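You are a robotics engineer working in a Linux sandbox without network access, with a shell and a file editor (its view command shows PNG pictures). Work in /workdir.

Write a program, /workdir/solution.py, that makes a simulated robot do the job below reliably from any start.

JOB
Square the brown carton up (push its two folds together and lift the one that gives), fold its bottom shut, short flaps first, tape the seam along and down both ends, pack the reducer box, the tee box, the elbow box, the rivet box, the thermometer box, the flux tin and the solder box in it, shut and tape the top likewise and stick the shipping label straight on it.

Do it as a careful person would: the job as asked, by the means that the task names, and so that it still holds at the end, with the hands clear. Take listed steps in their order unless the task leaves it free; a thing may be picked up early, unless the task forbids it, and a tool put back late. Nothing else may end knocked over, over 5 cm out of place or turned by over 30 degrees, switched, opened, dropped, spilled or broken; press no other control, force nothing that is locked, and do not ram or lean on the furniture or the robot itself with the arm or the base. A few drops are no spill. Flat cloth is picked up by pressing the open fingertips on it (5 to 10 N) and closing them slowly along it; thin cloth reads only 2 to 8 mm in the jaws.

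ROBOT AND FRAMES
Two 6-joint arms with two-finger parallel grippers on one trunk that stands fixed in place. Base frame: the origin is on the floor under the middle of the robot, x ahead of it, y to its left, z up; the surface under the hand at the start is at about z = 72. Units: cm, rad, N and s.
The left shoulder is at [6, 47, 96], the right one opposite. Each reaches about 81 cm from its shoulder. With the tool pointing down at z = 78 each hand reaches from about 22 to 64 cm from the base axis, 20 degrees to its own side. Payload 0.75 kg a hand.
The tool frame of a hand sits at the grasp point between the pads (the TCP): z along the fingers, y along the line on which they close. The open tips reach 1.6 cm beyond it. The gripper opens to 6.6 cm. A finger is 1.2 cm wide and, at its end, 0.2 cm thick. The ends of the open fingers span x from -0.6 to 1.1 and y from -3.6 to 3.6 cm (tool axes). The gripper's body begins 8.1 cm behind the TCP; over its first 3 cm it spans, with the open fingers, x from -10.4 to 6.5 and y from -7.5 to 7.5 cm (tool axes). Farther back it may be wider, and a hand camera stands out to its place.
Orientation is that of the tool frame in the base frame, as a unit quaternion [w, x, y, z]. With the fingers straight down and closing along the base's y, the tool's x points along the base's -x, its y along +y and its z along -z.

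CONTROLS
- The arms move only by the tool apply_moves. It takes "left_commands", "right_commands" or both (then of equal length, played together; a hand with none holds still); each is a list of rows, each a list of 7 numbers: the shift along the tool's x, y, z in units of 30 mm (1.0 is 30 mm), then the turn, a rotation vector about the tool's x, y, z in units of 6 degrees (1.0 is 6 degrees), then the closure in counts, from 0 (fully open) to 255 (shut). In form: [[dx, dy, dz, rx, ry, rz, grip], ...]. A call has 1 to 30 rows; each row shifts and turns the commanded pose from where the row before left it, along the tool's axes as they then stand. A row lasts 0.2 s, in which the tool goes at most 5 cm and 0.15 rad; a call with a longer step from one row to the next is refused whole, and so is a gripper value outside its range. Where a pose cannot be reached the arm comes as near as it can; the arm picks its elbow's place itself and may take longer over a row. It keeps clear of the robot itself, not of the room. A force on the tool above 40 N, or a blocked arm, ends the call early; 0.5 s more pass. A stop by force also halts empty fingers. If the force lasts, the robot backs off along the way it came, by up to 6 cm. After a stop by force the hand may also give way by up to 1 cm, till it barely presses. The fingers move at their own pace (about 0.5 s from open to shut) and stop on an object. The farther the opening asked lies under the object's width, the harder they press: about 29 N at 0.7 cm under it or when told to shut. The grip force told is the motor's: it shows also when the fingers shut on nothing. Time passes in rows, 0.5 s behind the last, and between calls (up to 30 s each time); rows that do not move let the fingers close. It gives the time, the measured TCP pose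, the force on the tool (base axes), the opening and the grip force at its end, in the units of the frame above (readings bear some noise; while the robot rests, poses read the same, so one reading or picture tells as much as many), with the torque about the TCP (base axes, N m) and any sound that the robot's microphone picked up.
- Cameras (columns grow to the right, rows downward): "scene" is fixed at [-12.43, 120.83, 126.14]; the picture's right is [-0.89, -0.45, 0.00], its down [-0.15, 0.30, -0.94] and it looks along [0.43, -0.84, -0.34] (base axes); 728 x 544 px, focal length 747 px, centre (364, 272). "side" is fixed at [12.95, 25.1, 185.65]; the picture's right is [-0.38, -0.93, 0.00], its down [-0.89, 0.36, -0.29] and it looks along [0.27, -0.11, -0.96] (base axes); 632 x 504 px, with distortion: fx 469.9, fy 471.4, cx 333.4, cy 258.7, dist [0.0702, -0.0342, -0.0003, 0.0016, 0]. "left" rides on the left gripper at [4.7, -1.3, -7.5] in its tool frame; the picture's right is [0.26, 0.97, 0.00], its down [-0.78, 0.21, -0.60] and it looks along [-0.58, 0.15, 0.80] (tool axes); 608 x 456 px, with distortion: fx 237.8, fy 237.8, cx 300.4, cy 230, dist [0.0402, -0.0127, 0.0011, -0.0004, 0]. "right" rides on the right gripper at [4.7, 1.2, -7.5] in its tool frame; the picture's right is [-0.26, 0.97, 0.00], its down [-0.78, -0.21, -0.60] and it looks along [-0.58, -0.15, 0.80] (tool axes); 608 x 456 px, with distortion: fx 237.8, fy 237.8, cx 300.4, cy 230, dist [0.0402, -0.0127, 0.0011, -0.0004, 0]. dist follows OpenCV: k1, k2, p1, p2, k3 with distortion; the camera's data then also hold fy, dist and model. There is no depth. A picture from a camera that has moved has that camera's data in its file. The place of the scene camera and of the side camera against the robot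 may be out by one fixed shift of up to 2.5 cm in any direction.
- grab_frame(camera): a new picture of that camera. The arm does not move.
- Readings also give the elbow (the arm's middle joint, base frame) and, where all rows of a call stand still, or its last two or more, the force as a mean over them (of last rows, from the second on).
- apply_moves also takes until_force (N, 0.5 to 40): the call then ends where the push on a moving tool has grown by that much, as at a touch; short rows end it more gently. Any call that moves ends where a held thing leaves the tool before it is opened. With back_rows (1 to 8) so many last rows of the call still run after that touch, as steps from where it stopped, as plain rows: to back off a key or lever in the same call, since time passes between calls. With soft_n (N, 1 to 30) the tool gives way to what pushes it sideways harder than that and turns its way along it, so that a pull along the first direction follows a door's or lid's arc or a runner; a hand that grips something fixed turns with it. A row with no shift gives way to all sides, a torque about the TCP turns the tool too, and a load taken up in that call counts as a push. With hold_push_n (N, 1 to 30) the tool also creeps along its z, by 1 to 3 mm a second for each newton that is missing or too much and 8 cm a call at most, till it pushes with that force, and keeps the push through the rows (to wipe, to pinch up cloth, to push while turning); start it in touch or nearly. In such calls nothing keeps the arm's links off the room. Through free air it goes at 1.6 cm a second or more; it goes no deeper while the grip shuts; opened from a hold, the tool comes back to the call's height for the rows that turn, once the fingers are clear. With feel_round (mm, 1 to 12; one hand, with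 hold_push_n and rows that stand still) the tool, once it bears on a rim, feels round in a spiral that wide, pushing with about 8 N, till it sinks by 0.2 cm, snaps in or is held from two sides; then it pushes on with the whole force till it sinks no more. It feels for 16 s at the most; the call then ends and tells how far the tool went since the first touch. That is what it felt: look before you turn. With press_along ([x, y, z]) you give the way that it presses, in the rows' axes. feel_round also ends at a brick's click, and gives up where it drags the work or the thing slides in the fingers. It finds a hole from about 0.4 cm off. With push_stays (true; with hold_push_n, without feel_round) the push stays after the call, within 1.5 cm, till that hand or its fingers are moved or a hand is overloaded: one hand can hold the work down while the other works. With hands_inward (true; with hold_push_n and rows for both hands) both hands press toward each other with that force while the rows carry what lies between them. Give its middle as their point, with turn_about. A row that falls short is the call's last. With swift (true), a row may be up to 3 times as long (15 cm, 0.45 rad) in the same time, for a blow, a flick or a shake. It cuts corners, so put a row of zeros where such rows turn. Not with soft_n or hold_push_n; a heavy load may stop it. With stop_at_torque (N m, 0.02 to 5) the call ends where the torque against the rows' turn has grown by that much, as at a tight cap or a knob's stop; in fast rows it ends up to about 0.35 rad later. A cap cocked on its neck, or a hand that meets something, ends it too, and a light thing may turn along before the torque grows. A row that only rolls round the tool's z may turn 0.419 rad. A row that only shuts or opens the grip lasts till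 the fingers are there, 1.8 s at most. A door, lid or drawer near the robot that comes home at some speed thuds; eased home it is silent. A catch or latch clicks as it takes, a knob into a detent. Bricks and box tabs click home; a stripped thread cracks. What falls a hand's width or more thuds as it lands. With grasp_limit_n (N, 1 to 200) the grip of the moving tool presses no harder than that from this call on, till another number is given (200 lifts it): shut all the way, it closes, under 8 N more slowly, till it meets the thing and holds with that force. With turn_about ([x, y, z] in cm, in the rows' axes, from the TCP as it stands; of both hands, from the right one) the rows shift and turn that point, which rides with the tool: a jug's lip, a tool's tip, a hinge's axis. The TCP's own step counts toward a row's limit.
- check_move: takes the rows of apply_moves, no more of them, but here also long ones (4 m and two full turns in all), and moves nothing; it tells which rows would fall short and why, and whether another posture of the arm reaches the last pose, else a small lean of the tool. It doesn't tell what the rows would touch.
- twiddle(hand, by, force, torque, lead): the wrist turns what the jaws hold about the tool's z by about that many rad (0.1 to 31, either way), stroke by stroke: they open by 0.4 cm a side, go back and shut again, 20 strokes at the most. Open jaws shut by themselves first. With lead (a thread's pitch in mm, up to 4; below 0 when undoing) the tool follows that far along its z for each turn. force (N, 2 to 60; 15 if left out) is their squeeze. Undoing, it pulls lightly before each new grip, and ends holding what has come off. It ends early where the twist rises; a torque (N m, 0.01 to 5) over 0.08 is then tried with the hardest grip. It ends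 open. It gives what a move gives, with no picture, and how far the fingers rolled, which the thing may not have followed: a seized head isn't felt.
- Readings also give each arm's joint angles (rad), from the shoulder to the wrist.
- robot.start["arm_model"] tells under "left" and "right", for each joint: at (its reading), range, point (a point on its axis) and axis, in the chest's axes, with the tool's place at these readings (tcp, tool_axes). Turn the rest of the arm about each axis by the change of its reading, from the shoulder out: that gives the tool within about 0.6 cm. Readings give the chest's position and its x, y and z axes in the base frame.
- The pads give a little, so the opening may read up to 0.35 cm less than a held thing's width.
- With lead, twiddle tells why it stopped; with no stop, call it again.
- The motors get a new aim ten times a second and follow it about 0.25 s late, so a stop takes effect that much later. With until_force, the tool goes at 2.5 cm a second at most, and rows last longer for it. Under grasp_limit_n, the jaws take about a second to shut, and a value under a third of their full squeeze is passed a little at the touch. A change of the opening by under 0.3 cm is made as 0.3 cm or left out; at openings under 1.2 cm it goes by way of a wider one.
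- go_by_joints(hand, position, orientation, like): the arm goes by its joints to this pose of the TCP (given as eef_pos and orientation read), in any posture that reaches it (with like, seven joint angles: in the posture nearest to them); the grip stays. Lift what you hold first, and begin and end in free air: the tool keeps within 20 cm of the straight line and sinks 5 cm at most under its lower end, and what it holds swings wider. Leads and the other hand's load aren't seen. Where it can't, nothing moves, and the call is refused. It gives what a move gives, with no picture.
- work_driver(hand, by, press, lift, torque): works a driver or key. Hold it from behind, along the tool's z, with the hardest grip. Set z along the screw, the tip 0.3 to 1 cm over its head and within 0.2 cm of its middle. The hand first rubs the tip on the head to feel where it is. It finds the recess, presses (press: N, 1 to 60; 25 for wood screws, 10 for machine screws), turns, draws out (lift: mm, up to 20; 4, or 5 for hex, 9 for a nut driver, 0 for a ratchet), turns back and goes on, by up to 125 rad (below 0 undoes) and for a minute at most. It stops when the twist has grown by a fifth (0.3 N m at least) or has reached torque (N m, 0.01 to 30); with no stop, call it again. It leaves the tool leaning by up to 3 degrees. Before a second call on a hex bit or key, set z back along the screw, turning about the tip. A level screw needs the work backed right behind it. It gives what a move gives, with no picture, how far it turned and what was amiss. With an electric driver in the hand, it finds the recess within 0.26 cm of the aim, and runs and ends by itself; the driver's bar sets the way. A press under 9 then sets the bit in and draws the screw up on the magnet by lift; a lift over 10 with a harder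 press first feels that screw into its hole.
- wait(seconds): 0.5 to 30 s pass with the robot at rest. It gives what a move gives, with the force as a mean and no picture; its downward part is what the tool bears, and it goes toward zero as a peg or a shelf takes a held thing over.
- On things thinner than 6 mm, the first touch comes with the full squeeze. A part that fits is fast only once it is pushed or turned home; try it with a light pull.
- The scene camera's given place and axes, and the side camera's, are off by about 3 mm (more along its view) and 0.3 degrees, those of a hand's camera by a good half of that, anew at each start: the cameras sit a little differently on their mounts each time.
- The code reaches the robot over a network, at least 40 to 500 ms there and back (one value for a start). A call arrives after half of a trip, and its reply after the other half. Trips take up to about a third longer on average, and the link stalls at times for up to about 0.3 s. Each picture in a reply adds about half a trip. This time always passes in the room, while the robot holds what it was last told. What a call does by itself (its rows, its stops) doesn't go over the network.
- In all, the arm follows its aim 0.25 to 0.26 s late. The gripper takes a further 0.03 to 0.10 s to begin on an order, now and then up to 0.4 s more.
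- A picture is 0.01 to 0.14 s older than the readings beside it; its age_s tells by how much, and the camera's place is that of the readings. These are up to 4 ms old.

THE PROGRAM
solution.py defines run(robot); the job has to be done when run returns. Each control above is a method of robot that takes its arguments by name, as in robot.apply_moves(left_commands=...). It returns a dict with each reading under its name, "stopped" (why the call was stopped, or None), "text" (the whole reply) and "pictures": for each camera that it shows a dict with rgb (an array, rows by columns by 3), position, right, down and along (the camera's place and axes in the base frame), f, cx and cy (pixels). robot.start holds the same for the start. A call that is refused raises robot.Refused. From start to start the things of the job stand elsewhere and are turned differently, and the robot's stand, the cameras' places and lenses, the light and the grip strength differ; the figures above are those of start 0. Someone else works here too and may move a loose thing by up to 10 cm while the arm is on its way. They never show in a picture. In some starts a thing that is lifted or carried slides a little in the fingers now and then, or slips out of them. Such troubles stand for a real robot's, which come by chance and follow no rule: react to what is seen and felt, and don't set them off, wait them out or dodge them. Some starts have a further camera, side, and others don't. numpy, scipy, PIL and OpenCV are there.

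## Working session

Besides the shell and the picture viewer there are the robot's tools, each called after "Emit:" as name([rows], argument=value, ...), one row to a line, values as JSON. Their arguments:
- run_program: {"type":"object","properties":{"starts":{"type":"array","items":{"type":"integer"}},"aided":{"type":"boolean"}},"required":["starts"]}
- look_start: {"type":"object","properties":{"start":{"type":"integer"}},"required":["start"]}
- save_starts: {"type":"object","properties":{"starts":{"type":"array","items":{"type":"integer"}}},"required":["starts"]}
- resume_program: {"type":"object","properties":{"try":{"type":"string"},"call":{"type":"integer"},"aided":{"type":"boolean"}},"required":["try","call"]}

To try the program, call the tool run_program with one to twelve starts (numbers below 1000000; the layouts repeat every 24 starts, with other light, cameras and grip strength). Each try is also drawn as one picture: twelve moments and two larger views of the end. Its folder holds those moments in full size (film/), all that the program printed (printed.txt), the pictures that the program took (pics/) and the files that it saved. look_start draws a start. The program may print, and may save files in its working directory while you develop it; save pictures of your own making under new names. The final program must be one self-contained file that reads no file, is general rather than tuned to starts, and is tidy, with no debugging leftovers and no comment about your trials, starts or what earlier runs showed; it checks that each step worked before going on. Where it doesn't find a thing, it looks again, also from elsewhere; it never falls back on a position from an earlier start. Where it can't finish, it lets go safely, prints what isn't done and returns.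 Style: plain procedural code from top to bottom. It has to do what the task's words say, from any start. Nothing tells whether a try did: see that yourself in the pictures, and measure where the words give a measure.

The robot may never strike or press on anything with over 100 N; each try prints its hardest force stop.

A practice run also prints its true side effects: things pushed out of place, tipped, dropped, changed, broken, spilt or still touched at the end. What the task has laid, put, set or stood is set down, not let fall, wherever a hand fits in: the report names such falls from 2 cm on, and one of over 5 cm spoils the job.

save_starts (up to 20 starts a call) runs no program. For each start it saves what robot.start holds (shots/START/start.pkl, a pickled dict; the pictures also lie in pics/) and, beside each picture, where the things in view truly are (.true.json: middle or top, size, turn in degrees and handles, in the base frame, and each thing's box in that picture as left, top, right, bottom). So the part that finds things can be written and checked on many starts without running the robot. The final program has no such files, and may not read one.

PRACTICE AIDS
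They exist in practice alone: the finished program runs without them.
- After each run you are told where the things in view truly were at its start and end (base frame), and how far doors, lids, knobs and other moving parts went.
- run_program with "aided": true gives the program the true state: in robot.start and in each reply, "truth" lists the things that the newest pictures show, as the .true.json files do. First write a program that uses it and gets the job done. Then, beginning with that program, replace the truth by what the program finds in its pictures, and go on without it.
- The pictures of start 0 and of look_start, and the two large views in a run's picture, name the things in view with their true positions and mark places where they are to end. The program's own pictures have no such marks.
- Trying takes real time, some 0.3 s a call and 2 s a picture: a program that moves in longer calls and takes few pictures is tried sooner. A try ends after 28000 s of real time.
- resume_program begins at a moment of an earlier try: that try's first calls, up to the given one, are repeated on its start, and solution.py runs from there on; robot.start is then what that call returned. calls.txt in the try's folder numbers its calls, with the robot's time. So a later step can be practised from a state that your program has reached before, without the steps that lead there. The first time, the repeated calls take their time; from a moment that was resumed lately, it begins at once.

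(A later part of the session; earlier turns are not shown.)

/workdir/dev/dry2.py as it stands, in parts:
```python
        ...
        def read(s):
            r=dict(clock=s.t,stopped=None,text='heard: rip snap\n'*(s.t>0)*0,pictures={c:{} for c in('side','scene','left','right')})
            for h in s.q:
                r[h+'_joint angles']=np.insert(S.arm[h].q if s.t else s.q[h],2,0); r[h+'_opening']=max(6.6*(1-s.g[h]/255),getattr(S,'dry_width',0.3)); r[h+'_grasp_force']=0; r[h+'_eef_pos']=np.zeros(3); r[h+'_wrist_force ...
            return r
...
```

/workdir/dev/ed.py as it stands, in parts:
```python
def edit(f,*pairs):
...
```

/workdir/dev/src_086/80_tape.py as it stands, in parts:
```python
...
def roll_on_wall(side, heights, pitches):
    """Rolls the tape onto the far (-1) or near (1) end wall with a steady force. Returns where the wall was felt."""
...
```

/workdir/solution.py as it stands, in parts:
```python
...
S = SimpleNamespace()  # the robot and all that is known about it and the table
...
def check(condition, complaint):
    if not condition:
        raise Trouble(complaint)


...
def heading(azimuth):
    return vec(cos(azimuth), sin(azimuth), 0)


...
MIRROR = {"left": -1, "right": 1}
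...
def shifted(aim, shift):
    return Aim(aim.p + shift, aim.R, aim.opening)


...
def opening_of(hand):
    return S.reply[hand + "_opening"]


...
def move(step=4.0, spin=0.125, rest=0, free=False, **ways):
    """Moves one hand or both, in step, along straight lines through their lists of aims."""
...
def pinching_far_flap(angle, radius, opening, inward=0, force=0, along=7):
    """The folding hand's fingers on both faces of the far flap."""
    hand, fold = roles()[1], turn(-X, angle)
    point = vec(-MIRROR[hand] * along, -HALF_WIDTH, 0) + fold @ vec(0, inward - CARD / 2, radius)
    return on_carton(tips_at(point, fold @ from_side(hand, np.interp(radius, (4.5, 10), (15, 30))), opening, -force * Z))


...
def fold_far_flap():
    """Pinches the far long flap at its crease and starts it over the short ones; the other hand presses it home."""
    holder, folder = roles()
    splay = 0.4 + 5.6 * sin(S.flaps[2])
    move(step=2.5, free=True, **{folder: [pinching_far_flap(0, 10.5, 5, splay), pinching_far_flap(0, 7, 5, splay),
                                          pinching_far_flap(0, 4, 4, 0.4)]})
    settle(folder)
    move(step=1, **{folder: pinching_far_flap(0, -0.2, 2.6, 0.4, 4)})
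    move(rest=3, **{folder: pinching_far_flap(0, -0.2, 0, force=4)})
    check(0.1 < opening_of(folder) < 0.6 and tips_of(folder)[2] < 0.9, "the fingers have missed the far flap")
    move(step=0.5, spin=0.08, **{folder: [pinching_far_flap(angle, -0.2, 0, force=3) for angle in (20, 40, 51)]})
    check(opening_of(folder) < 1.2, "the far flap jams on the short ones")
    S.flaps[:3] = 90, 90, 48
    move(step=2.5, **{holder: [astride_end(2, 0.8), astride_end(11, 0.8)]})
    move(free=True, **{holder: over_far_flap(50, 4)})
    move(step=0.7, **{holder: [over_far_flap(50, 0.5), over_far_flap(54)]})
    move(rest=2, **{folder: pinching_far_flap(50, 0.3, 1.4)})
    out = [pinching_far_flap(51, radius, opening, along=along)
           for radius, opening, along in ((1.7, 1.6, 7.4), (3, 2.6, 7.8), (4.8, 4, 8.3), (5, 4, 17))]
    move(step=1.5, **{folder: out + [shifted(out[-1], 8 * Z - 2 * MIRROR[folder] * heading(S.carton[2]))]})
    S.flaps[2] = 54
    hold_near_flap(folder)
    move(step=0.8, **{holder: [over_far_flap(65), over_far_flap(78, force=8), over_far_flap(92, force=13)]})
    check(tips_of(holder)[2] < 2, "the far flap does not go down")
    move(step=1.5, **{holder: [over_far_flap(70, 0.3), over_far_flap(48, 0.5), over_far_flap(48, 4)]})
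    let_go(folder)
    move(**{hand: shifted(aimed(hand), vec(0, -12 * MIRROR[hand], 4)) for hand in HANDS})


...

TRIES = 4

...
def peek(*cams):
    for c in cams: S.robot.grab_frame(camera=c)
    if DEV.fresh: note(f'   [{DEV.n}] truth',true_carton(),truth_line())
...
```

View /tmp/m.png

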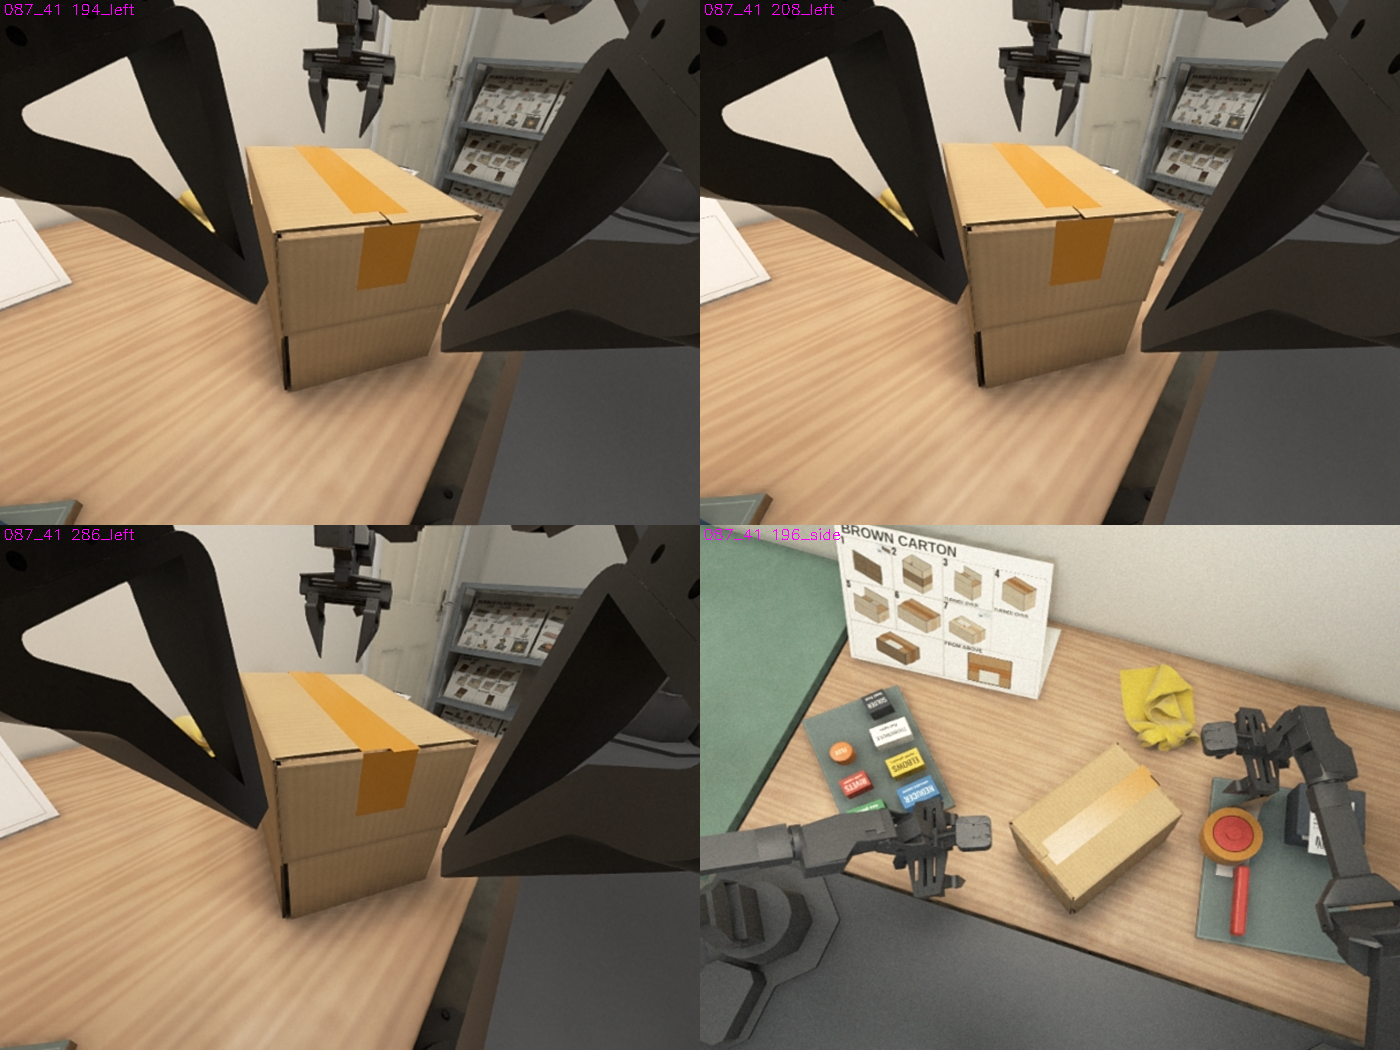

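```bash
cd /workdir; cat dev/devtools.py; cat dev/build.py; grep -c "roll_on_wall.*snap" runs/0[78]*/log.txt | grep -v ":0"; grep -h "^TAPE" runs/0[78]*/log.txt | wc -l
```

```text
# ---- development only
import pickle,glob,os,time,sys
np.set_printoptions(precision=1,suppress=True,linewidth=200,legacy='1.25')
DEV=SimpleNamespace(n=0,move=0,clock=0,T={},fresh=[],first=0,pic=0,t0=time.process_time(),dry=False)
def note(*a):
    with open('log.txt','a') as f: print(' '.join(' '.join(map(str,a)).replace('[ ','[').replace('. ',' ').replace('.]',']').split()).replace('[ ','['),file=f)
class Spy:
    def __init__(s,r): s.r=r; s.start=r.start; s.Refused=r.Refused; s.take(r.start)
    def take(s,g):
        if g.get('truth'):
            DEV.fresh=[t['name'].replace('brown carton ','') for t in g['truth']]; DEV.T.update(zip(DEV.fresh,g['truth']))
    def __getattr__(s,k):
        def f(**a):
            DEV.n+=1; g=getattr(s.r,k)(**a); s.take(g)
            if 'clock' in g: DEV.move,DEV.clock=DEV.n,g['clock']
            if k=='grab_frame' and not DEV.dry:
                c=a['camera']; DEV.pic+=1; os.makedirs('v',exist_ok=True); P=dict(g['pictures'][c]); cv2.imwrite(f'v/{DEV.n:03d}_{c}.png',P.pop('rgb')[...,::-1])
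                pickle.dump(dict(pic=P,T={k:DEV.T[k] for k in DEV.fresh},S={**state_of(),'background':0},who=callers()),open(f'v/{DEV.n:03d}_{c}.pkl','wb'))
            return g
        return f
def state_of():
    d={k:v for k,v in vars(S).items() if k!='robot'}; d['reply']={k:v for k,v in S.reply.items() if k not in('pictures','truth','arm_model')}; d.pop('view',0)
    d['stance']=S.stance and tuple(S.stance); d['arm']={h:SimpleNamespace(**{**vars(a),'put_back':None}) for h,a in S.arm.items()}; return d
def callers():
    f=sys._getframe(); out=[]
    while f: out.append((f.f_code.co_name,f.f_lineno)); f=f.f_back
    skip=('go_by_joints','callers','f','report','play','audit','move','travel','settle','set_fingers','flip_wrist','look','overview','peek','roll','see_carton','confirm_carton','compare_carton','run','<module>','<listcomp>')
    names=[n for n,l in out]; out=[o for o in out[:names.index('run') if 'run' in names else None] if o[0] not in skip]
    return f'{out[0][0]}:{out[0][1]}' if out else ''
def report(rows):
    s=f"[{DEV.n} {S.reply['clock']:.0f}] {callers()}"
    for h in rows:
        m,a=measured(h),aimed(h); s+=f" {h[0]} p{m.p} d{m.p-a.p} a{np.degrees(norm(rotvec_of(m.R@a.R.T))):.0f} F{np.round(S.reply[h+'_wrist_force'])} o{opening_of(h):.2f}"+(f" tz{100*m.R[:,2]@S.reply[h+'_wrist_torque']:.0f}" if len(S.arm[h].load)>1 else '')
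    if S.reply['stopped']: s+=' STOP '+S.reply['stopped'][11:110]
    for l in S.reply['text'].split('\n'):
        if 'out of reach' in l: s+=' SHORT '+l[:5]+l[57:170]
        if 'heard' in l: s+=' '+l
    note(s)
def audit(rows):
    if not S.things: return
    n=max(map(len,rows.values())); P={h:[Aim(*tool_pose(h,rows[h][min(i,len(rows[h])-1)].q)) if h in rows else aimed(h) for i in range(n)] for h in HANDS}
    for h,v in rows.items():
        pts=hand_points(h,v[-1].opening); o=HANDS[h=='left']; Q=np.array([r.q for r in v])-joint_offsets(h,S.errors[h]); m=np.minimum(Q-LOWEST,HIGHEST-Q)
        if m.min()<0.02: note(f'   LIMIT {callers()} {h} joint {m.min(0).argmin()+1} {m.min():.2f}')
        if np.abs(Q[:,4]).min()<0.1 and len(Q)>1: note(f'   SINGULAR {callers()} {h} {np.abs(Q[:,4]).min():.2f}')
        if Q[:,2].min()<0.3: note(f'   STRETCH {callers()} {h} {Q[:,2].min():.2f}')
        W=np.array([a.p-HAND_LENGTH*a.R[:,2] for a in P[h]]); w=gap_to_block(W,(-40,-65,0),(17,65,83))
        if w.min()<6: note(f'   BODY {callers()} {h}',W[w.argmin()],round(w.min(),1))
        G={k:room(pts,P[h],blocks_of([k])).min() for k in S.things if k!='carton'}; G['fixed']=room(pts,P[h],surroundings(S.things)[1:]).min()
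        G['hand']=min(room(pts,[a],hand_blocks(o,b))[0] for a,b in zip(P[h],P[o]))
        for k,g in G.items():
            if g<0.3 and not(k=='fixed' and S.arm[h].load and g>-4.5) and not(k=='label feeder' and g>-0.2 and 'label' in callers()) and not(k=='tape board' and 'gun' in callers()) and not(k=='tape gun' and callers().startswith('take_gun')) and not(k in ITEMS and g<-1.2 and callers().startswith('pack')): note(f'   CLEAR {callers()} {h} {k} {g:.1f}')
def true_carton():
    T,F=DEV.T,DEV.fresh
    if 'brown carton' not in T: return None
    c=T['brown carton']; C=vec(*c['centre']); ex=heading(c['yaw']); O=None
    if 'back wall' in F and 'brown carton' in F: O=(C+vec(*T['back wall']['centre']))/2
    elif 'left wall' in F and 'right wall' in F: O=(vec(*T['left wall']['centre'])+vec(*T['right wall']['centre']))/2
    elif 'left wall' in F: O=vec(*T['left wall']['centre'])+12.175*ex
    elif 'right wall' in F: O=vec(*T['right wall']['centre'])-12.175*ex
    return O,c['yaw']%180
def truth_line():
    return ' '.join(f"{k.replace(' flap','').replace('bottom','b').replace('top','t')}={DEV.T[k]['now']:.0f}" for k in sorted(DEV.fresh) if 'now' in DEV.T[k] and abs(DEV.T[k]['now'])>1.5 and k not in('back wall','right wall'))
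def peek(*cams):
    for c in cams: S.robot.grab_frame(camera=c)
    if DEV.fresh: note(f'   [{DEV.n}] truth',true_carton(),truth_line())
def compare_carton(pose,angles,share):
    t=true_carton() if DEV.fresh else None
    note(f'   [{DEV.n}] SEEN {callers()}',pose,np.round(angles),f'{share:.2f} moved',pose-S.carton,*(('err',vec(*(pose-t[0])[:2],wrap(pose[2]-t[1],180)),'z',round(t[0][2],2),truth_line()) if t and t[0] is not None else ()))
def compare_things():
    s=f'   [{DEV.n}] THINGS'
    for k,p in S.things.items():
        t=DEV.T.get({'carton':'brown carton','tape gun':'red tape gun','label feeder':'shipping label'}.get(k,k))
        if t and (k=='carton' or DEV.n<30):
            c=vec(*t['centre'])+8.5*heading(t['yaw'])*(k=='carton'); s+=f" {k.split()[0]}{vec(*(p-c)[:2],wrap(p[2]-t['yaw']-90*(k=='label feeder'),180))}"
    note(s,'missing',[k for k in ITEMS if k not in S.things])
def compare_grip(x):
    s=f'   [{DEV.n}] GRIP'
    if 'red tape gun' in DEV.fresh:
        t=DEV.T['red tape gun']; m=measured('right'); c=(vec(*t['centre'])-m.p)@m.R; d=(vec(*t['centre'])-t['handles'][0])@m.R
        s+=f" true centre {c} pivot {-np.degrees(np.arctan2(d[2],d[0])):.0f} twist {np.degrees(np.arctan2(d[1],d[0]))+10.9:.1f}"
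    note(s,'seen centre',gun_in_hand(S.seat).p,'x',x,'seat',S.seat); true_roller(True)
def true_roller(have=False):
    if DEV.dry or not have or 'red tape gun' not in DEV.fresh: return
    t=DEV.T['red tape gun']; c=vec(*t['centre']); d=unit(c-t['handles'][0]); R=measured('right').R
    n=unit(np.cross(d,-R[:,1])); a=np.arctan2(1.8,9.3); w=np.cross(n,d); u=d*np.cos(a)-w*np.sin(a); v=np.cross(n,u); r=c+14.2*u-5.1*v
    T=true_carton()
    if T and T[0] is not None: note('   TRUE roller',(r-T[0]-5.05*Z)@turn(Z,T[1]),'model',gun_point(ROLLER))
def probe():
    if DEV.dry or not DEV.T: return
    S.robot.grab_frame(camera='right')
    if 'red tape gun' in DEV.fresh:
        t=DEV.T['red tape gun']; d=(vec(*t['centre'])-t['handles'][0])@measured('right').R
        note('   PROBE twist',round(np.degrees(np.arctan2(d[1],d[0]))+10.9,1),'felt',round(S.seat[1],1),'pivot',round(-np.degrees(np.arctan2(d[2],d[0])))); true_roller(True)
def compare_gun(p):
    if 'red tape gun' in DEV.fresh: t=DEV.T['red tape gun']; note('   gun err',p-vec(*t['centre'][:2],t['yaw']))
def compare_item(k,p):
    if k in DEV.fresh: t=DEV.T[k]; note('   item err',k,vec(*(p[:2]-t['centre'][:2]),wrap(p[2]-t['yaw'],180)))
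def compare_packed(k):
    if DEV.T and not DEV.dry:
        peek('left'); note('   PACKED',[(n.split()[0],in_carton(vec(*DEV.T[n]['centre'])),round(wrap(DEV.T[n]['yaw']-S.carton[2],180)),round(DEV.T[n].get('tilt',0))) for n in ITEMS if n in DEV.fresh and n not in S.things][-3:])
def true_label():
    if 'shipping label' in DEV.fresh:
        t=DEV.T['shipping label']; note('   LABEL',in_carton(vec(*t['centre'])),'yaw',round(wrap(t['yaw']+90-true_carton()[1],180),1),'tilt',t.get('tilt'))
def checkpoint(number,words):
    if number==0 and S.robot.start['clock']>0:
        r=S.robot.start
        for f in sorted(glob.glob('/workdir/runs/*/ck/*.pkl'),key=os.path.getmtime)[::-1]:
            if f.endswith(f"_{r['clock']:.1f}.pkl"):
                K=pickle.load(open(f,'rb'))
                if np.abs(np.subtract(K['S']['reply']['left_eef_pos'],r['left_eef_pos'])).max()<0.5:
                    vars(S).update(K['S']); S.stance=S.stance and Stance(*S.stance); DEV.first,DEV.n,DEV.T=K['number'],K['move'],K['T']; DEV.move,DEV.clock=DEV.n,r['clock']
                    DEV.first=[w for w,_ in STEPS].index(K['words']) if K['words']!='end' else K['number']; note('RESUMED',f); break
        else: raise SystemExit('no checkpoint')
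    if number<DEV.first: return False
    note(f'CHECKPOINT {number} {words} call {DEV.move} cpu {time.process_time()-DEV.t0:.0f}')
    if not DEV.dry:
        os.makedirs('ck',exist_ok=True); pickle.dump(dict(S=state_of(),number=number,words=words,move=DEV.move,T=DEV.T),open(f'ck/{number:02d}_{DEV.move}_{DEV.clock:.1f}.pkl','wb'))
    return number<STOP_AT
# build.py [stop_at | final]
import glob,sys,re
src=''.join(open(f).read()+'\n' for f in sorted(glob.glob('/workdir/dev/src/*.py')))
src=re.sub(r'\n{4,}','\n\n\n',src).rstrip()+'\n'
arg=sys.argv[1] if len(sys.argv)>1 else '99'
if arg=='final': out=''.join(l for l in src.splitlines(True) if not l.rstrip().endswith('#D'))
else: out=src+open('/workdir/dev/devtools.py').read()+f'STOP_AT={arg}\n'
open('/workdir/solution.py','w').write(out); compile(out,'solution.py','exec'); print(len(out.splitlines()),'lines')
runs/076_start5/log.txt:2
runs/077_start5/log.txt:1
runs/078_start11/log.txt:1
runs/078_start16/log.txt:1
runs/078_start20/log.txt:3
runs/079_start40/log.txt:3
runs/081_start24/log.txt:1
runs/081_start30/log.txt:2
runs/084_start25/log.txt:1
runs/084_start28/log.txt:3
runs/084_start33/log.txt:2
runs/084_start34/log.txt:2
runs/087_start36/log.txt:3
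runs/087_start37/log.txt:1
runs/087_start41/log.txt:3
52
```

```bash
cd /workdir; cat dev/src/60_table.py dev/src/55_things.py
```

```text
# ---------------------------------------------------------------- what stands where

DISC = ((5.35, 2.2), (4.2, 4.2), (2.2, 5.35))
GUN_PARTS = [(ROLL - vec(a, b, 2.9), ROLL + vec(a, b, 2.7)) for a, b in DISC] + [
    (HANDLE - vec(6.15, 1.1, 1.7), HANDLE + vec(6.15, 1.1, 1.7)), (vec(10, -6.3, -2.9), vec(15.4, -2.5, 2.7))]
LOOKOUTS = [((38, -14, 106), (42, -14), 0), ((28, -32, 102), (44, -18), 20), ((48, -22, 99), (43, -8), 60),
            ((33, -16, 97), (45, -30), -55), ((50, -38, 104), (43, -20), -90), ((42, -44, 100), (46, -40), 10)]


def parts_of(name):
    """The blocks, in its own axes, that stand for a thing on the table."""
    if name == "tape gun":
        return [(low + GUN_LIES * Z, high + GUN_LIES * Z) for low, high in GUN_PARTS]
    if name == "label feeder":
        return [((-1.8, -6, TABLE), (8.6, 6, LABEL_LIES)), ((-5.7, -3.8, LABEL_LIES - 0.2), (0, 3.8, LABEL_LIES))]
    length, width, height = S.sizes[name]
    return [((-length / 2, -width / 2, TABLE), (length / 2, width / 2, BOARD + height))]


def blocks_of(names):
    return [(vec(*S.things[name][:2], 0), turn(Z, S.things[name][2]), low, high)
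            for name in names if name in S.things for low, high in parts_of(name)]


def level_at(place):
    """The height of the board or table at a place."""
    return BOARD if gaps(vec(*place[:2], TABLE + 0.5), blocks_of(["order board", "tape board"])) < 0 else TABLE


def carton_blocks(pose, flaps):
    blocks = []
    for o, u, v in carton_faces(S.stance, flaps):
        axes = turn(Z, pose[2]) @ np.column_stack([unit(u), unit(v), unit(np.cross(u, v))])
        blocks.append((placed(o, pose), axes, (0, 0, -0.2), (norm(u), norm(v), 0.2)))
    return blocks


def surroundings(without=()):
    """Blocks for the table, the robot, what stands at the back of the table, and the loose things."""
    fixed = [((0, -90, 0), (99, 90, TABLE)), ((-40, -65, 0), (17, 65, 83)), ((S.back, -25, 0), (99, 10, 77)),
             ((S.back + 4, -8, 0), (99, 75, 85)), ((S.back + 9, -8, 0), (99, 75, 98))]
    return [(0 * Z, np.eye(3), *block) for block in fixed] + blocks_of(set(S.things) - set(without))


def obstacles():
    return surroundings() + (carton_blocks(S.carton, S.flaps) if S.stance else [])


def lookout(hand, place, target, swing):
    """A pose from which a hand's camera sees a place on the table; all three are given for the right hand."""
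    mirror = vec(1, MIRROR[hand], 1)
    p = mirror * place
    return Aim(p, frame(mirror * vec(*target, TABLE) - p - 7.5 * Z, heading(90 + swing * MIRROR[hand])) @ turn(Y, 12))


def park(hand):
    """Takes a hand up and aside, out of the way and out of the overview."""
    travel(hand, Aim(vec(30, -42 * MIRROR[hand], 103), leaning(20 * MIRROR[hand], 10)), may_park=False)


def overview():
    return [look(S.overview)]


def survey():
    """Looks at the table from several places, which calibrates arms and cameras, and finds the things."""
    hand_views, views = [], []
    for place, target, swing in LOOKOUTS:
        goals = {hand: postures(hand, *lookout(hand, place, target, swing)[:2])[0] for hand in HANDS}
        play({hand: [Row(q, OPEN, np.zeros(6)) for q in joint_rows(hand, S.arm[hand].q, goals[hand])] for hand in HANDS})
        hand_views += [look(hand) for hand in HANDS]
        views = views or overview()
    views += overview()
    S.things = calibrate(views[1:], hand_views)
    views[0].R, views[0].t = views[1].R, views[1].t
    flat = placed(CORNERS * vec(22, 15, 1) + BOARD * Z, S.things["carton"])
    S.background = fine_slopes(views[1]) * (1 - silhouette(views[1], flat))
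    for hand in HANDS:
        S.arm[hand].q = true_joints(hand)
    board = S.things["tape board"]
    gun = find_gun(views, board, 22)
    label = find_label(views, vec(*board[:2], board[2] + 90), 20, LABEL_LIES)
    check(gun is not None and label is not None, "the tape gun or the label is not to be seen")
    S.things.update({"tape gun": gun, "label feeder": label})
    for name in ITEMS:
        pose, certainty = find_item(name, S.sizes[name], views + hand_views[-4::2], S.things["order board"], 19)
        if certainty > 0.62:
            S.things[name], S.back = pose, max(S.back, pose[0] + 5)
    compare_things()  #D


def see_flat_things():
    """Finds the flat carton and the boards anew."""
    views = overview()
    things = np.array(list(find_flat_things(views).values()))
    for window in (8, 5, 4):
        misfit = match_outlines(views[0], things, window)
        things = least_squares(lambda x: misfit(None, x.reshape(3, 3)), things.ravel(), things.ravel(),
                               np.tile([3, 3, 5], 3), window / 4).reshape(3, 3)
    S.things["carton"] = things[0]
    compare_things()  #D


def see_tube():
    """Finds the lying carton however far it has sprung back, and tells whether it stands square."""
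    flat = S.things.pop("carton", None)
    pose = S.carton if flat is None else vec(*placed((-5, 0, 0), flat)[:2], flat[2] + 180)
    views = overview()
    fits = {fold: fit_carton(views, LYING._replace(fold=fold), pose, [55 * (fold > 80), 0, 0, 0], 15 if S.failures else 9)
            for fold in (2, 18, 32, 88)}
    fold = max(fits, key=lambda fold: fits[fold][2])
    note("   TUBE", fold, fits[fold][0], [round(fit[2], 2) for fit in fits.values()], true_carton(), truth_line())  #D
    S.carton, S.flaps, _ = fits[fold]
    S.stance = LYING if fold > 80 else None
    if not S.stance:
        S.things["carton"] = vec(*placed((-8.5, 0, 0), S.carton)[:2], S.carton[2] - 180)
        S.sizes["carton"] = *FLAT_THINGS["carton"], 17 * sin(fold - 2)
    return fold > 80


def see_carton(*flaps):
    """Finds the carton anew; each flap is given by its angle or by the range in which it may be."""
    flaps = flaps or S.flaps
    S.view = look(S.overview)
    pose, angles, share = fit_carton([S.view], S.stance, S.carton, flaps)
    if share < 0.55 or norm((pose - S.carton) * vec(1, 1, 0.3)) > 2.6:
        wide = fit_carton([S.view], S.stance, S.carton, flaps, 11)
        pose, angles, share = wide if wide[2] > share + 0.03 else (pose, angles, share)
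    compare_carton(pose, angles, share)  #D
    check(share > 0.25, "the carton is not where it should be")
    S.carton, S.flaps = pose, angles


def top_of(view, stance, pose):
    """How the carton looks from above: "open" and dark within, "taped" with a stripe along it, or "plain"."""
    height = stance.height + (HALF_WIDTH if stance.tilt else HALF_HEIGHT + FLAP * (stance == UPRIGHT))
    points = placed(grid(span(9, 0.5), span(5.5, 0.5) + FLAP / 2 * (stance == HALF_TURNED), [height]), pose)
    image = cv2.GaussianBlur(np.dstack([view.light, view.warmth]), (0, 0), 1.5)
    colours = sample(np.where(robot_in(view)[..., None], np.float32("nan"), image), project(view, points))
    colours = colours[np.isfinite(colours[:, 0])]
    if len(colours) < 0.2 * len(points):
        return "hidden"
    dark, spread = S.wood[view.camera][0] - colours[:, 0].mean(), np.ptp(np.percentile(colours, (10, 90), 0), 0).sum()
    note("   top", tuple(stance)[:2], pose, "dark %.2f spread %.2f" % (dark, spread))  #D
    return "open" if dark > 0.15 else "taped" if spread > 0.13 else "plain"


def see_stance(choices):
    """Finds the carton after a turn. Its outline is much the same any way up, so the choices go by its top."""
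    view = look(S.overview)
    fits = {top: fit_carton([view], stance, S.carton, flaps, 15 if S.failures else 9) for top, (stance, flaps) in choices.items()}
    top = max(fits, key=lambda top: fits[top][2] + (top_of(view, choices[top][0], fits[top][0]) == top))
    note("   STANCE", top, [round(fit[2], 2) for fit in fits.values()]); compare_carton(*fits[top])  #D
    check(fits[top][2] > 0.25, "the carton is not where it should be")
    S.stance, (S.carton, S.flaps, _) = choices[top][0], fits[top]


def confirm_carton(allowed=3):
    """Looks whether the carton still stands where the hands are about to take it."""
    before = S.carton
    see_carton()
    check(norm((S.carton - before) * vec(1, 1, 0.2)) < allowed, "the carton has moved")


def footprint_gap(pose, length, width):
    """The distance from the boards of a rectangle on the table."""
    outline = block_points((-length / 2, -width / 2, TABLE + 0.5), (length / 2, width / 2, TABLE + 0.6))
    return gaps(placed(outline, pose), blocks_of(["order board", "tape board"])).min()


def free_spot(x, y, azimuth):
    """The place nearest to x, y at which the carton stands well clear of the boards."""
    def cost(pose):
        return norm((pose - (x, y, azimuth)) * vec(1.5, 1, 0)) + 4 * max(0, 2.5 - footprint_gap(pose, 25, 18))
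    return min(grid(x + span(2, 1), y + span(10, 0.5), [azimuth]), key=cost)

# ---------------------------------------------------------------- finding the things

# The carton is 24 x 17 inside. Its pose is that of its middle, with the azimuth of its seam toward the left end.
HALF_LENGTH, HALF_WIDTH, HALF_HEIGHT, FLAP, CARD = 12.0, 8.5, 5.05, 8.5, 0.35
# A stance: the turn about the seam, the length below the walls, the middle's z and the angle at the left fold.
Stance = namedtuple("Stance", "tilt skirt height fold", defaults=(90,))
LYING = Stance(-90, FLAP, TABLE + HALF_WIDTH + CARD)
BOTTOM_UP = Stance(0, FLAP, TABLE + FLAP + HALF_HEIGHT)
HALF_TURNED = Stance(-90, CARD, TABLE + HALF_WIDTH + CARD)
UPRIGHT = Stance(0, CARD / 2, TABLE + CARD / 2 + HALF_HEIGHT)
FLAP_SIDES = ((X, HALF_LENGTH, HALF_WIDTH, CARD), (-X, HALF_LENGTH, HALF_WIDTH, CARD),
              (-Y, HALF_WIDTH, HALF_LENGTH, 0), (Y, HALF_WIDTH, HALF_LENGTH, 0))  # left, right, back, front


def carton_faces(stance, angles):
    """The four walls, then the four upper flaps folded in by these angles."""
    walls, flaps = [], []
    for (out, far, half, lower), angle in zip(FLAP_SIDES, angles):
        along = np.cross(Z, out)
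        walls.append((out * (far + CARD) - along * (half + 0.2) + (HALF_HEIGHT - lower) * Z,
                      2 * (half + 0.2) * along, (lower - 2 * HALF_HEIGHT - stance.skirt) * Z))
        hinge = out * far + (HALF_HEIGHT - lower) * Z + 0.25 * (out * cos(angle) + Z * sin(angle))
        flaps.append((hinge - along * (half - 0.1), 2 * (half - 0.1) * along, FLAP * (Z * cos(angle) - out * sin(angle))))
    shear = np.column_stack([X, Y, sin(stance.fold) * Z - cos(stance.fold) * X])
    axes, middle = shear @ turn(X, stance.tilt), (TABLE + CARD) * Z + shear[:, 2] * (stance.height - TABLE - CARD)
    return [(axes @ o + middle, axes @ u, axes @ v) for o, u, v in walls + flaps]


def carton_parts(stance, angles, choices, eye):
    """The edges in sight of the walls, and of each flap at each of the angles that it may have."""
    faces = carton_faces(stance, angles)
    walls = [edge for o, u, v in faces[:4] for edge in (line(o, o + v), line(o + v, o + u + v))]
    parts = [[sided_edges(np.vstack(walls), faces, eye)]]
    for i, choice in enumerate(choices):
        parts.append([])
        for angle in choice:
            o, u, v = carton_faces(stance, [angle] * 4)[4 + i]
            edges = [line(o, o + v), line(o + u, o + u + v), line(o + v, o + u + v)]
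            hinge = [line(faces[i][0], faces[i][0] + faces[i][1])]
            broad = abs(unit(np.cross(u, v)) @ unit(o + u / 2 - eye)) > 0.15
            covered = i < 2 and min(angles[2:]) > 80
            edges = hinge if covered else edges + hinge * int(angle > 22 and broad)
            parts[-1].append(sided_edges(np.vstack(edges), faces[:4 + i] + faces[5 + i:] + [(o, u, v)], eye))
    return parts


def cut_edge_angle(views, stance, pose, side, least, most):
    """A flap's angle, from where the zigzag of its cut edge shows."""
    def zigzag(angle):
        o, u, v = carton_faces(stance, [angle] * 4)[4 + side]
        points = placed(line(o + v, o + u + v, 0.5)[:, :3], pose)
        return sum(np.percentile(np.nan_to_num(sample(view.grain, project(view, points))), 35) for view in views)
    return max(np.arange(least, most + 1, 2.0), key=zigzag)


def fit_carton(views, stance, pose, flaps, reach=3.0):
    """The carton's pose, its flaps' angles and the share of its edges seen.

    Each flap is given by its angle, or by the least and the greatest that it may have.
    """
    for view in views:
        view.background = S.background
    choices = [np.arange(f[0], f[1] + 1, 4.0) if np.ndim(f) else [f] for f in flaps]
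    angles = [np.mean(f) for f in flaps]
    for reach, swing, step in ((reach, 3 * reach, 0.4 + reach / 30), (1, 3, 0.25), (0.3, 1.2, 0.1)):
        pose, chosen, share = search(views, lambda eye: carton_parts(stance, angles, choices, eye), pose, reach, swing, step)
        angles = [choice[k] for choice, k in zip(choices, chosen[1:])]
        if step < 0.5:
            choices = [a + span(4, 2) if len(choice) > 1 else choice for a, choice in zip(angles, choices)]
    angles[2:] = [cut_edge_angle(views, stance, pose, side, *flaps[side]) if np.ndim(flaps[side]) else flaps[side] for side in (2, 3)]
    return pose, angles, share


# Colours as light, warmth and green, measured from those of the table or of the boards.
FROM_WOOD = [("blue", -0.1, -0.87, 0.1), ("green", -0.15, -0.42, 0.28), ("yellow", -0.03, 0.4, 0.23),
             ("red", -0.05, 0.15, -0.2), ("red", -0.45, 0.55, -0.45), ("white", 0.33, -0.38, 0.02),
             ("orange", -0.15, 0.5, 0.02), ("brown", 0, 0, 0.02), ("brown", -0.45, 0.05, 0.02)]
FROM_BOARD = [("black", -0.05, 0.02, -0.06), ("black", -0.35, 0.02, -0.06), ("black", -0.8, 0, -0.05),
              ("board", 0.05, 0, 0), ("board", -0.25, 0, 0.01)]
ITEMS = {"reducer box": ("blue", 7.2, 4.6, 4.0), "tee box": ("green", 7.0, 4.4, 3.2),
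         "elbow box": ("yellow", 6.6, 4.2, 2.8), "rivet box": ("red", 5.2, 3.6, 2.6),
         "thermometer box": ("white", 7.4, 4.4, 3.0), "flux tin": ("orange", 4.4, 4.4, 2.8),
         "solder box": ("black", 4.8, 4.4, 3.6)}


def coloured(view, colour):
    """1 where the picture has this colour or one of these, and NaN where the robot is in the way."""
    known = [(name, ground[view.camera] + values) for ground, colours in ((S.wood, FROM_WOOD), (S.board, FROM_BOARD))
             for name, *values in colours]
    if view.nearest is None:
        image = np.dstack([view.light, view.warmth, view.green])
        view.nearest = np.argmin([(((image - np.float32(values)) * np.float32([1, 1, 3])) ** 2).sum(2) for _, values in known], 0)
    return np.where(robot_in(view), np.float32("nan"), np.float32([name in colour for name, _ in known])[view.nearest])


def painted(view, colour):
    """The image of a colour with its gaps of the width of letters filled."""
    image = coloured(view, colour)
    width = int(1.1 * view.picture["f"] / (view.t[2] - TABLE)) // 2 * 2 + 1
    white = cv2.dilate(coloured(view, "white"), np.ones((3, 3))) > 0
    return np.where(white & np.isfinite(image), cv2.morphologyEx(np.nan_to_num(image), cv2.MORPH_CLOSE, np.ones((width, width))), image)


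def patches_of(colour, views, height):
    """A map of how much each place looks like the top of a small thing of this colour and height."""
    top, foot = (from_above(views, partial(painted, colour=colour), BOARD + up) for up in (height - 0.2, 0.3))
    large = cv2.morphologyEx(np.nan_to_num(top, nan=1), cv2.MORPH_OPEN, cv2.getStructuringElement(cv2.MORPH_ELLIPSE, (21, 21)))
    return np.nan_to_num(top - large) * (0.55 + 0.45 * np.nan_to_num(foot, nan=1))


def near(place, reach):
    return np.linalg.norm(MAP[..., :2] - place[:2], axis=-1) < reach


def is_round(name, size):
    return name == "flux tin" and size[0] == size[1]


def item_edges(name, size, level, eye):
    length, width, height = size
    if is_round(name, size):
        return ring((0, 0, level + height), width / 2, 0.3)
    faces = block_faces((-length / 2, -width / 2, level), (length / 2, width / 2, level + height))
    return sided_edges(rims(faces, 0.4), faces, eye)


def find_item(name, size, views, place, reach):
    """The pose of an item within reach of a place, and how surely it is there (1 is sure)."""
    length, width, height = size
    likeness = patches_of(ITEMS[name][0], views, height)
    if name == "flux tin":  # its lid shines as pale as the table
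        likeness = np.maximum(likeness, 0.7 * patches_of(("orange", "brown"), views, height))
    swing, quarters = (0, [0]) if is_round(name, size) else (45 if length - width < 1 else 15, [0, 90])
    allowed, fits = near(place, reach), [(place, 0)]
    for _ in range(3):
        rough, score = find_rectangle(likeness, (length, width), range(0, 180, 6), allowed, 1.2)
        if score < 0.1 or fits[-1][1] > 1.1:
            break
        allowed = allowed & ~near(rough, 4)
        for quarter in quarters:
            pose, share = locate(views, partial(item_edges, name, size, level_at(rough)), rough + (0, 0, quarter), 1.2, swing,
                                 lambda view: 0.6 * np.nan_to_num(painted(view, ITEMS[name][0])))
            fits.append((pose, (2 if is_round(name, size) else 1.5) * np.sqrt(score * max(share, 0))))
            note("   found", name, size, pose, round(score, 2), round(share, 2))  #D
    return max(fits, key=lambda fit: fit[1])


# The gun's own axes run along its handle to the roller, toward its roll, and along the roller.
ROLLER, ROLL, HANDLE = vec(14.2, -5.1, 0), vec(3.8, 0.9, 0), vec(-9.15, -1.8, 0)
GUN_LIES = BOARD + 2.9


def gun_edges(eye):
    handle = [line(vec(-15, side, GUN_LIES + 1.5), vec(-4, side, GUN_LIES + 1.5), 0.5) for side in (-2.9, -0.7)]
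    return np.vstack([ring(ROLL + (GUN_LIES + 2.6) * Z, radius, 0.5) for radius in (5.35, 3.3)] + handle)


def find_gun(views, place, reach):
    """The pose of the tape gun lying on its side within reach of a place, or None."""
    red = from_above(views, partial(coloured, colour="red"), GUN_LIES + 1)
    pose, score = find_rectangle(red, (12, 2.6), range(-60, 75, 4), near(place[:2] + HANDLE[:2], reach), 1.2)
    if score < 0.4:
        return None
    pose[:2] = placed(-HANDLE, pose)[:2]
    pose, share = locate(views, gun_edges, pose, 2.1, 8)
    note("   found gun", pose, round(score, 2), round(share, 2))  #D
    return pose if share > 0.3 else None


LABEL_SIZE, LABEL_LIES = vec(11.4, 7.6), BOARD + 7.5


def find_label(views, place, reach, height):
    """The pose of the label at this height within reach of a place, or None."""
    white = from_above(views, partial(coloured, colour="white"), height)
    pose, score = find_rectangle(white, LABEL_SIZE, place[2] + span(48, 4), near(place, reach), 1.0)
    if score < 0.3:
        return None
    edges = rims(block_faces((*-LABEL_SIZE / 2, height - 1), (*LABEL_SIZE / 2, height))[:1], 0.5)
    pose, share = locate(views, lambda eye: edges, pose, 1.2, 6)
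    note("   found label", pose, round(score, 2), round(share, 2))  #D
    return pose if share > 0.3 else None
```

```bash
cd /workdir/dev; cat ed.py; python3 - <<'E'
exec(open('ed.py').read())
edit('70','''    move(rest=3, **{folder: pinching_far_flap(0, -0.2, 0, force=4)})
''','''    peek("side", "scene", "left", "right")  #D
    move(rest=3, **{folder: pinching_far_flap(0, -0.2, 0, force=4)})
    peek("scene", "left", "right")  #D
''','''    check(opening_of(folder) < 1.2, "the far flap jams on the short ones")
''','''    peek("side", "scene", "left", "right")  #D
    check(opening_of(folder) < 1.2, "the far flap jams on the short ones")
''','''    move(step=1.5, **{folder: out + [shifted(out[-1], 8 * Z - 2 * MIRROR[folder] * heading(S.carton[2]))]})
''','''    peek("side", "scene", "left", "right")  #D
    move(step=1.5, **{folder: out[:3]}); peek("side", "scene", "left", "right"); out = out[3:]  #D
    move(step=1.5, **{folder: out}); peek("side", "scene", "left", "right")  #D
    move(step=1.5, **{folder: out + [shifted(out[-1], 8 * Z - 2 * MIRROR[folder] * heading(S.carton[2]))]})
    peek("side", "scene")  #D
''')
E
python3 build.py 16; sed -i 's/^TRIES = 4/TRIES = 1/' ../solution.py
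```

```text
def edit(f,*pairs):
    f=f if '/' in f else '/workdir/dev/src/'+[n for n in __import__('os').listdir('/workdir/dev/src') if n.startswith(f)][0]
    s=open(f).read()
    for a,b in zip(pairs[::2],pairs[1::2]):
        if isinstance(a,tuple):
            i=s.index(a[0]); j=s.index(a[1],i+1) if a[1] else len(s); s=s[:i]+b+s[j:]
        else:
            assert s.count(a)==1,(s.count(a),a)
            s=s.replace(a,b,1)
    open(f,'w').write(s)
2483 lines
```

Emit:
resume_program(try="087_start38", call=322, aided=true)

```text
start 38: the program ran to its end; ended at 679 s after 58 calls; force stops 0; side effects: none; picture: runs/088_start38/film.png
truly, at the start (base frame, cm): brown carton middle [39.9, 3.9, 72.2], turned -81.0 degrees; reducer box middle [61.7, 33.4, 75.2], turned -126.0 degrees; brown carton inside top [35.5, 3.2, 80.8], turned -81.0 degrees; tee box middle [55.4, 25.2, 74.8], turned -131.0 degrees; elbow box middle [55.5, 38.2, 74.6], turned -127.0 degrees; rivet box middle [49.2, 30.0, 74.5], turned -124.0 degrees; thermometer box middle [49.3, 43.0, 74.7], turned -130.0 degrees; flux tin middle [43.0, 34.7, 74.6], turned -128.0 degrees; solder box middle [43.2, 47.7, 75.0], turned -125.0 degrees; shipping label middle [60.3, -46.3, 80.7], turned -90.0 degrees; brown carton back bottom flap middle [33.3, -14.4, 73.2], turned to 0.0 degrees (shut 90.0, open 0.0); brown carton back wall middle [42.6, -12.9, 73.2], turned to 178.0 degrees (shut 90.0, open 0.0); brown carton front bottom flap middle [30.6, 2.4, 72.2], turned to 0.0 degrees (shut 90.0, open 0.0); brown carton left bottom flap middle [30.4, 5.9, 72.9], turned to 0.0 degrees (shut 90.0, open 0.0); brown carton left wall middle [39.3, 7.4, 72.9], turned to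 2.0 degrees (shut 90.0, open 0.0); order board middle [49.3, 36.5, 72.6], turned -128.0 degrees
truly, at the end (base frame, cm): brown carton middle [44.9, 4.5, 77.2], turned -89.0 degrees; reducer box middle [41.8, -3.9, 74.7], turned 91.0 degrees; brown carton inside top [36.2, 4.4, 72.8], turned -89.0 degrees; tee box middle [40.3, 12.4, 74.3], turned 94.0 degrees; elbow box middle [40.1, 4.1, 73.7], turned 95.0 degrees; rivet box middle [33.3, -5.4, 74.0], turned 93.0 degrees; thermometer box middle [32.0, 11.5, 74.2], turned 93.0 degrees; flux tin middle [33.0, -0.5, 74.1], turned -78.0 degrees; solder box middle [32.3, 4.9, 74.1], turned -175.0 degrees; shipping label middle [60.3, -46.3, 80.7], turned -90.0 degrees; brown carton right top flap middle [36.2, -3.8, 82.3], turned to 84.8 degrees (shut 90.0, open 0.0); brown carton right wall middle [36.3, -8.1, 77.2], turned to 88.1 degrees (shut 90.0, open 0.0); brown carton left top flap middle [36.2, 12.0, 82.0], turned to 88.6 degrees (shut 90.0, open 0.0); brown carton front top flap middle [41.9, 4.5, 85.5], turned to 43.2 degrees (shut 90.0, open 0.0); brown carton left wall middle [36.0, 16.3, 77.2], turned to 88.1 degrees (shut 90.0, open 0.0); brown carton back top flap middle [27.1, 3.7, 86.6], turned to -5.4 degrees (shut 90.0, open 0.0)
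truly, parts that move: brown carton back bottom flap turns from 90 (shut) to 0 (open) degrees: 0 at the start, -2.4 to 90.3 on the way, 90 at the end; brown carton back wall turns from 90 (shut) to 0 (open) degrees: 178 at the start, 88.5 to 178 on the way, 91.9 at the end; brown carton front bottom flap turns from 90 (shut) to 0 (open) degrees: 0 at the start, -2 to 90.3 on the way, 90 at the end; brown carton left bottom flap turns from 90 (shut) to 0 (open) degrees: 0 at the start, 0 to 106.1 on the way, 89.7 at the end; brown carton left wall turns from 90 (shut) to 0 (open) degrees: 2 at the start, 2 to 91.5 on the way, 88.1 at the end; brown carton left top flap turns from 90 (shut) to 0 (open) degrees: 0 at the start, -0.3 to 101.2 on the way, 88.6 at the end; brown carton back top flap turns from 90 (shut) to 0 (open) degrees: 0 at the start, -23.4 to 2.6 on the way, -5.4 at the end; brown carton front top flap turns from 90 (shut) to 0 (open) degrees: 0 at the start, -24.8 to 90.3 on the way, 43.2 at the end
The carton is packed, taped and labelled.
```

```bash
cd /workdir; cut -c1-200 runs/088_start38/log.txt; ls runs/088_start38/v | grep png | tr '\n' ' '
```

```text
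RESUMED /workdir/runs/087_start38/ck/15_322_614.2.pkl
CHECKPOINT 15 fold the short top flaps and the far one call 322 cpu 1
[323 617] fold_short_flaps:1671 l p[38.8 21.7 93.5] d[0.3 0 0.2] a1 F[0 0 2] o0.00
[324 619] fold_short_flaps:1672 r p[38 -13.7 93.2] d[0 -0.1 -0.2] a1 F[-4 -3 -0] o0.00
[325] SEEN fold_short_flaps:1674 [38.3 4 89.2] [0 0 -10 -10] 0.48 moved [0 0 0] err [1.2 -0.3 1.2] z 77.2 back t=-8 front t=-9 left wall=88
[326 621] fold_short_flaps:1676 l p[38.6 19.6 90.1] d[0.1 0.1 0.2] a0 F[0 -0 2] o0.00 r p[38.2 -11.8 89.8] d[0.2 -0.3 -0.1] a1 F[-4 -3 0] o0.00
[327 625] fold_short_flaps:1678 r p[38.1 -3.1 81.7] d[-0 0.3 0.2] a1 F[-2 2 4] o0.00 l p[38.6 10.9 87 ] d[0.3 -0.2 -0.2] a0 F[-4 5 3] o0.00
[328 628] fold_short_flaps:1679 r p[36.6 -6.9 87.8] d[0 -0.1 -0.2] a0 F[0 0 3] o6.60
[329 630] fold_short_flaps:1680 r p[36.8 -5.9 82.1] d[0.2 -0.4 -0.6] a1 F[-5 -6 4] o6.60
[330 632] fold_short_flaps:1682 l p[38.3 10.4 82.6] d[-0 -0.6 0.3] a1 F[-3 -1 4] o0.00
[331 635] fold_short_flaps:1685 l p[47.1 11.7 94.2] d[0.1 0 0 ] a0 F[-6 4 -1] o4.93
[332] SEEN fold_short_flaps:1686 [37.5 3.2 88.6] [48 90 -10 -10] 0.45 moved [-0.8 -0.8 -0.6] err [0.5 -0.7 0.6] z 77.2 back t=-8 front t=-9 left t=51 right t=95
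[333 638] fold_far_flap:1709 l p[46.2 10.4 87.7] d[0.2 -0.1 -0.1] a0 F[-4 5 1] o4.05
[334 639] fold_far_flap:1711 l p[46 10.5 87.3] d[-0 0 -0.5] a1 F[9 -6 -0] o4.05
[335 640] fold_far_flap:1711 l p[45.9 10.4 87.6] d[-0.1 -0 -0.3] a1 F[8 -6 -2] o4.05
[336 642] fold_far_flap:1712 l p[45.6 10.2 83.9] d[-0.3 -0.3 0.3] a0 F[1 -1 4] o2.62
[340] truth (array([37 , 4 , 77.2]), 88.0) front t=-7 left t=86 left wall=88 right t=95
[341 644] fold_far_flap:1714 l p[46 10.4 83.8] d[-0.4 -0.1 0.2] a1 F[-8 6 4] o0.31
[344] truth (array([36.7, 4 , 77.2]), 89.0) front t=-5 left t=86 left wall=88 right t=95
[345 647] fold_far_flap:1717 l p[44.5 10.2 83.2] d[-0.7 -0.3 -0.1] a2 F[-2 1 3] o0.31
[349] truth (array([36.9, 4 , 77.2]), 89.0) front b=90 front t=45 left b=90 left t=89 left wall=88 right t=95
[350 650] fold_far_flap:1721 r p[36.1 -7 93.2] d[0.3 0 -0.8] a1 F[1 1 -4] o6.60
[351 652] fold_far_flap:1722 r p[41.6 -5.3 92.9] d[0.2 0 -0 ] a0 F[0 0 2] o0.00
[352 654] fold_far_flap:1723 r p[41.1 -5.5 88.1] d[0.1 -0.2 -0.3] a0 F[1 0 8] o0.00
[353 656] fold_far_flap:1724 l p[44.5 10.3 83.7] d[-0.4 -0.2 0.1] a1 F[4 -5 -4] o1.43
[357] truth (array([36.9, 4 , 77.2]), 89.0) back t=-8 front b=90 front t=50 left b=90 left t=89 left wall=88 right t=86
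[358 658] fold_far_flap:1728 l p[41.1 11.9 86.4] d[-0.3 -0 -0 ] a1 F[3 -5 -5] o3.94
[362] truth (array([36.8, 4 , 77.2]), 89.0) back t=-8 front t=50 left b=90 left t=89 left wall=88 right b=90 right t=86
[363 660] fold_far_flap:1729 l p[41 20.5 86.5] d[-0.5 -0.1 -0 ] a1 F[3 -5 -4] o3.94
[367] truth (array([36.8, 4 , 77.2]), 89.0) back t=-8 front t=51 left t=89 left wall=88 right t=86
[368 662] fold_far_flap:1730 l p[41.1 22.3 94.6] d[-0.4 -0.3 0.1] a1 F[0 -1 -2] o3.94
[370] truth (array([36.8, 4 , 77.2]), 89.0) back t=-8 front b=90 front t=51 left t=89 right t=86
[371 667] hold_near_flap:1693 l p[27.9 11.1 95.2] d[-0.2 0.1 0.4] a1 F[1 -1 1] o4.96
[372] SEEN hold_near_flap:1694 [37.2 3.8 91 ] [90 90 54 -10] 0.46 moved [-0.4 0.5 2.4] err [0.4 -0.2 2 ] z 77.2 back t=-8 front b=90 front t=52 left t=89 right t=86
[373 668] hold_near_flap:1695 l p[27.5 11.3 86.8] d[-0.2 0.1 0 ] a0 F[1 -1 3] o4.96
[374 670] hold_near_flap:1696 l p[27.9 11.2 86.7] d[-0.4 0.1 -0 ] a1 F[-8 9 4] o0.24
[375 672] fold_far_flap:1734 r p[39.2 -4.7 83.7] d[0 -0 -0] a1 F[1 0 16] o0.00
[376 675] fold_far_flap:1736 r p[41.7 -4.8 92.7] d[0.2 -0.1 -0.3] a0 F[-0 0 -4] o0.00
[377 677] let_go:1701 l p[27.9 11.2 86.7] d[-0.5 0 -0 ] a1 F[-2 1 -1] o3.94
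[378 678] let_go:1702 l p[28.2 13.8 94.3] d[-0.1 -0.1 -0 ] a0 F[-1 -0 -4] o3.94
[379 679] fold_far_flap:1738 l p[28.4 25.9 98.6] d[0.1 -0 0.3] a0 F[5 -3 0] o3.94 r p[41.7 -16.7 96.9] d[0.1 -0 -0.2] a0 F[5 3 -2] o0.00
[380] SEEN fold_first_flaps:1748 [36.4 3.9 90.6] [85 85 42 -10] 0.41 moved [-0.8 0.1 -0.4] err [0.3 -0.3 -0.4] z 77.2 back t=-5 front t=43 left t=89 left wall=88 right t=85
CHECKPOINT 16 fold the near top flap call 379 cpu 7
CHECKPOINT 17 tape the top seam call 379 cpu 7
CHECKPOINT 18 stick the label on call 379 cpu 7
CHECKPOINT 19 end call 379 cpu 7
325_side.png 332_side.png 337_side.png 338_scene.png 339_left.png 340_right.png 342_scene.png 343_left.png 344_right.png 346_side.png 347_scene.png 348_left.png 349_right.png 354_side.png 355_scene.png 356_left.png 357_right.png 359_side.png 360_scene.png 361_left.png 362_right.png 364_side.png 365_scene.png 366_left.png 367_right.png 369_side.png 370_scene.png 372_side.png 380_side.png 
```

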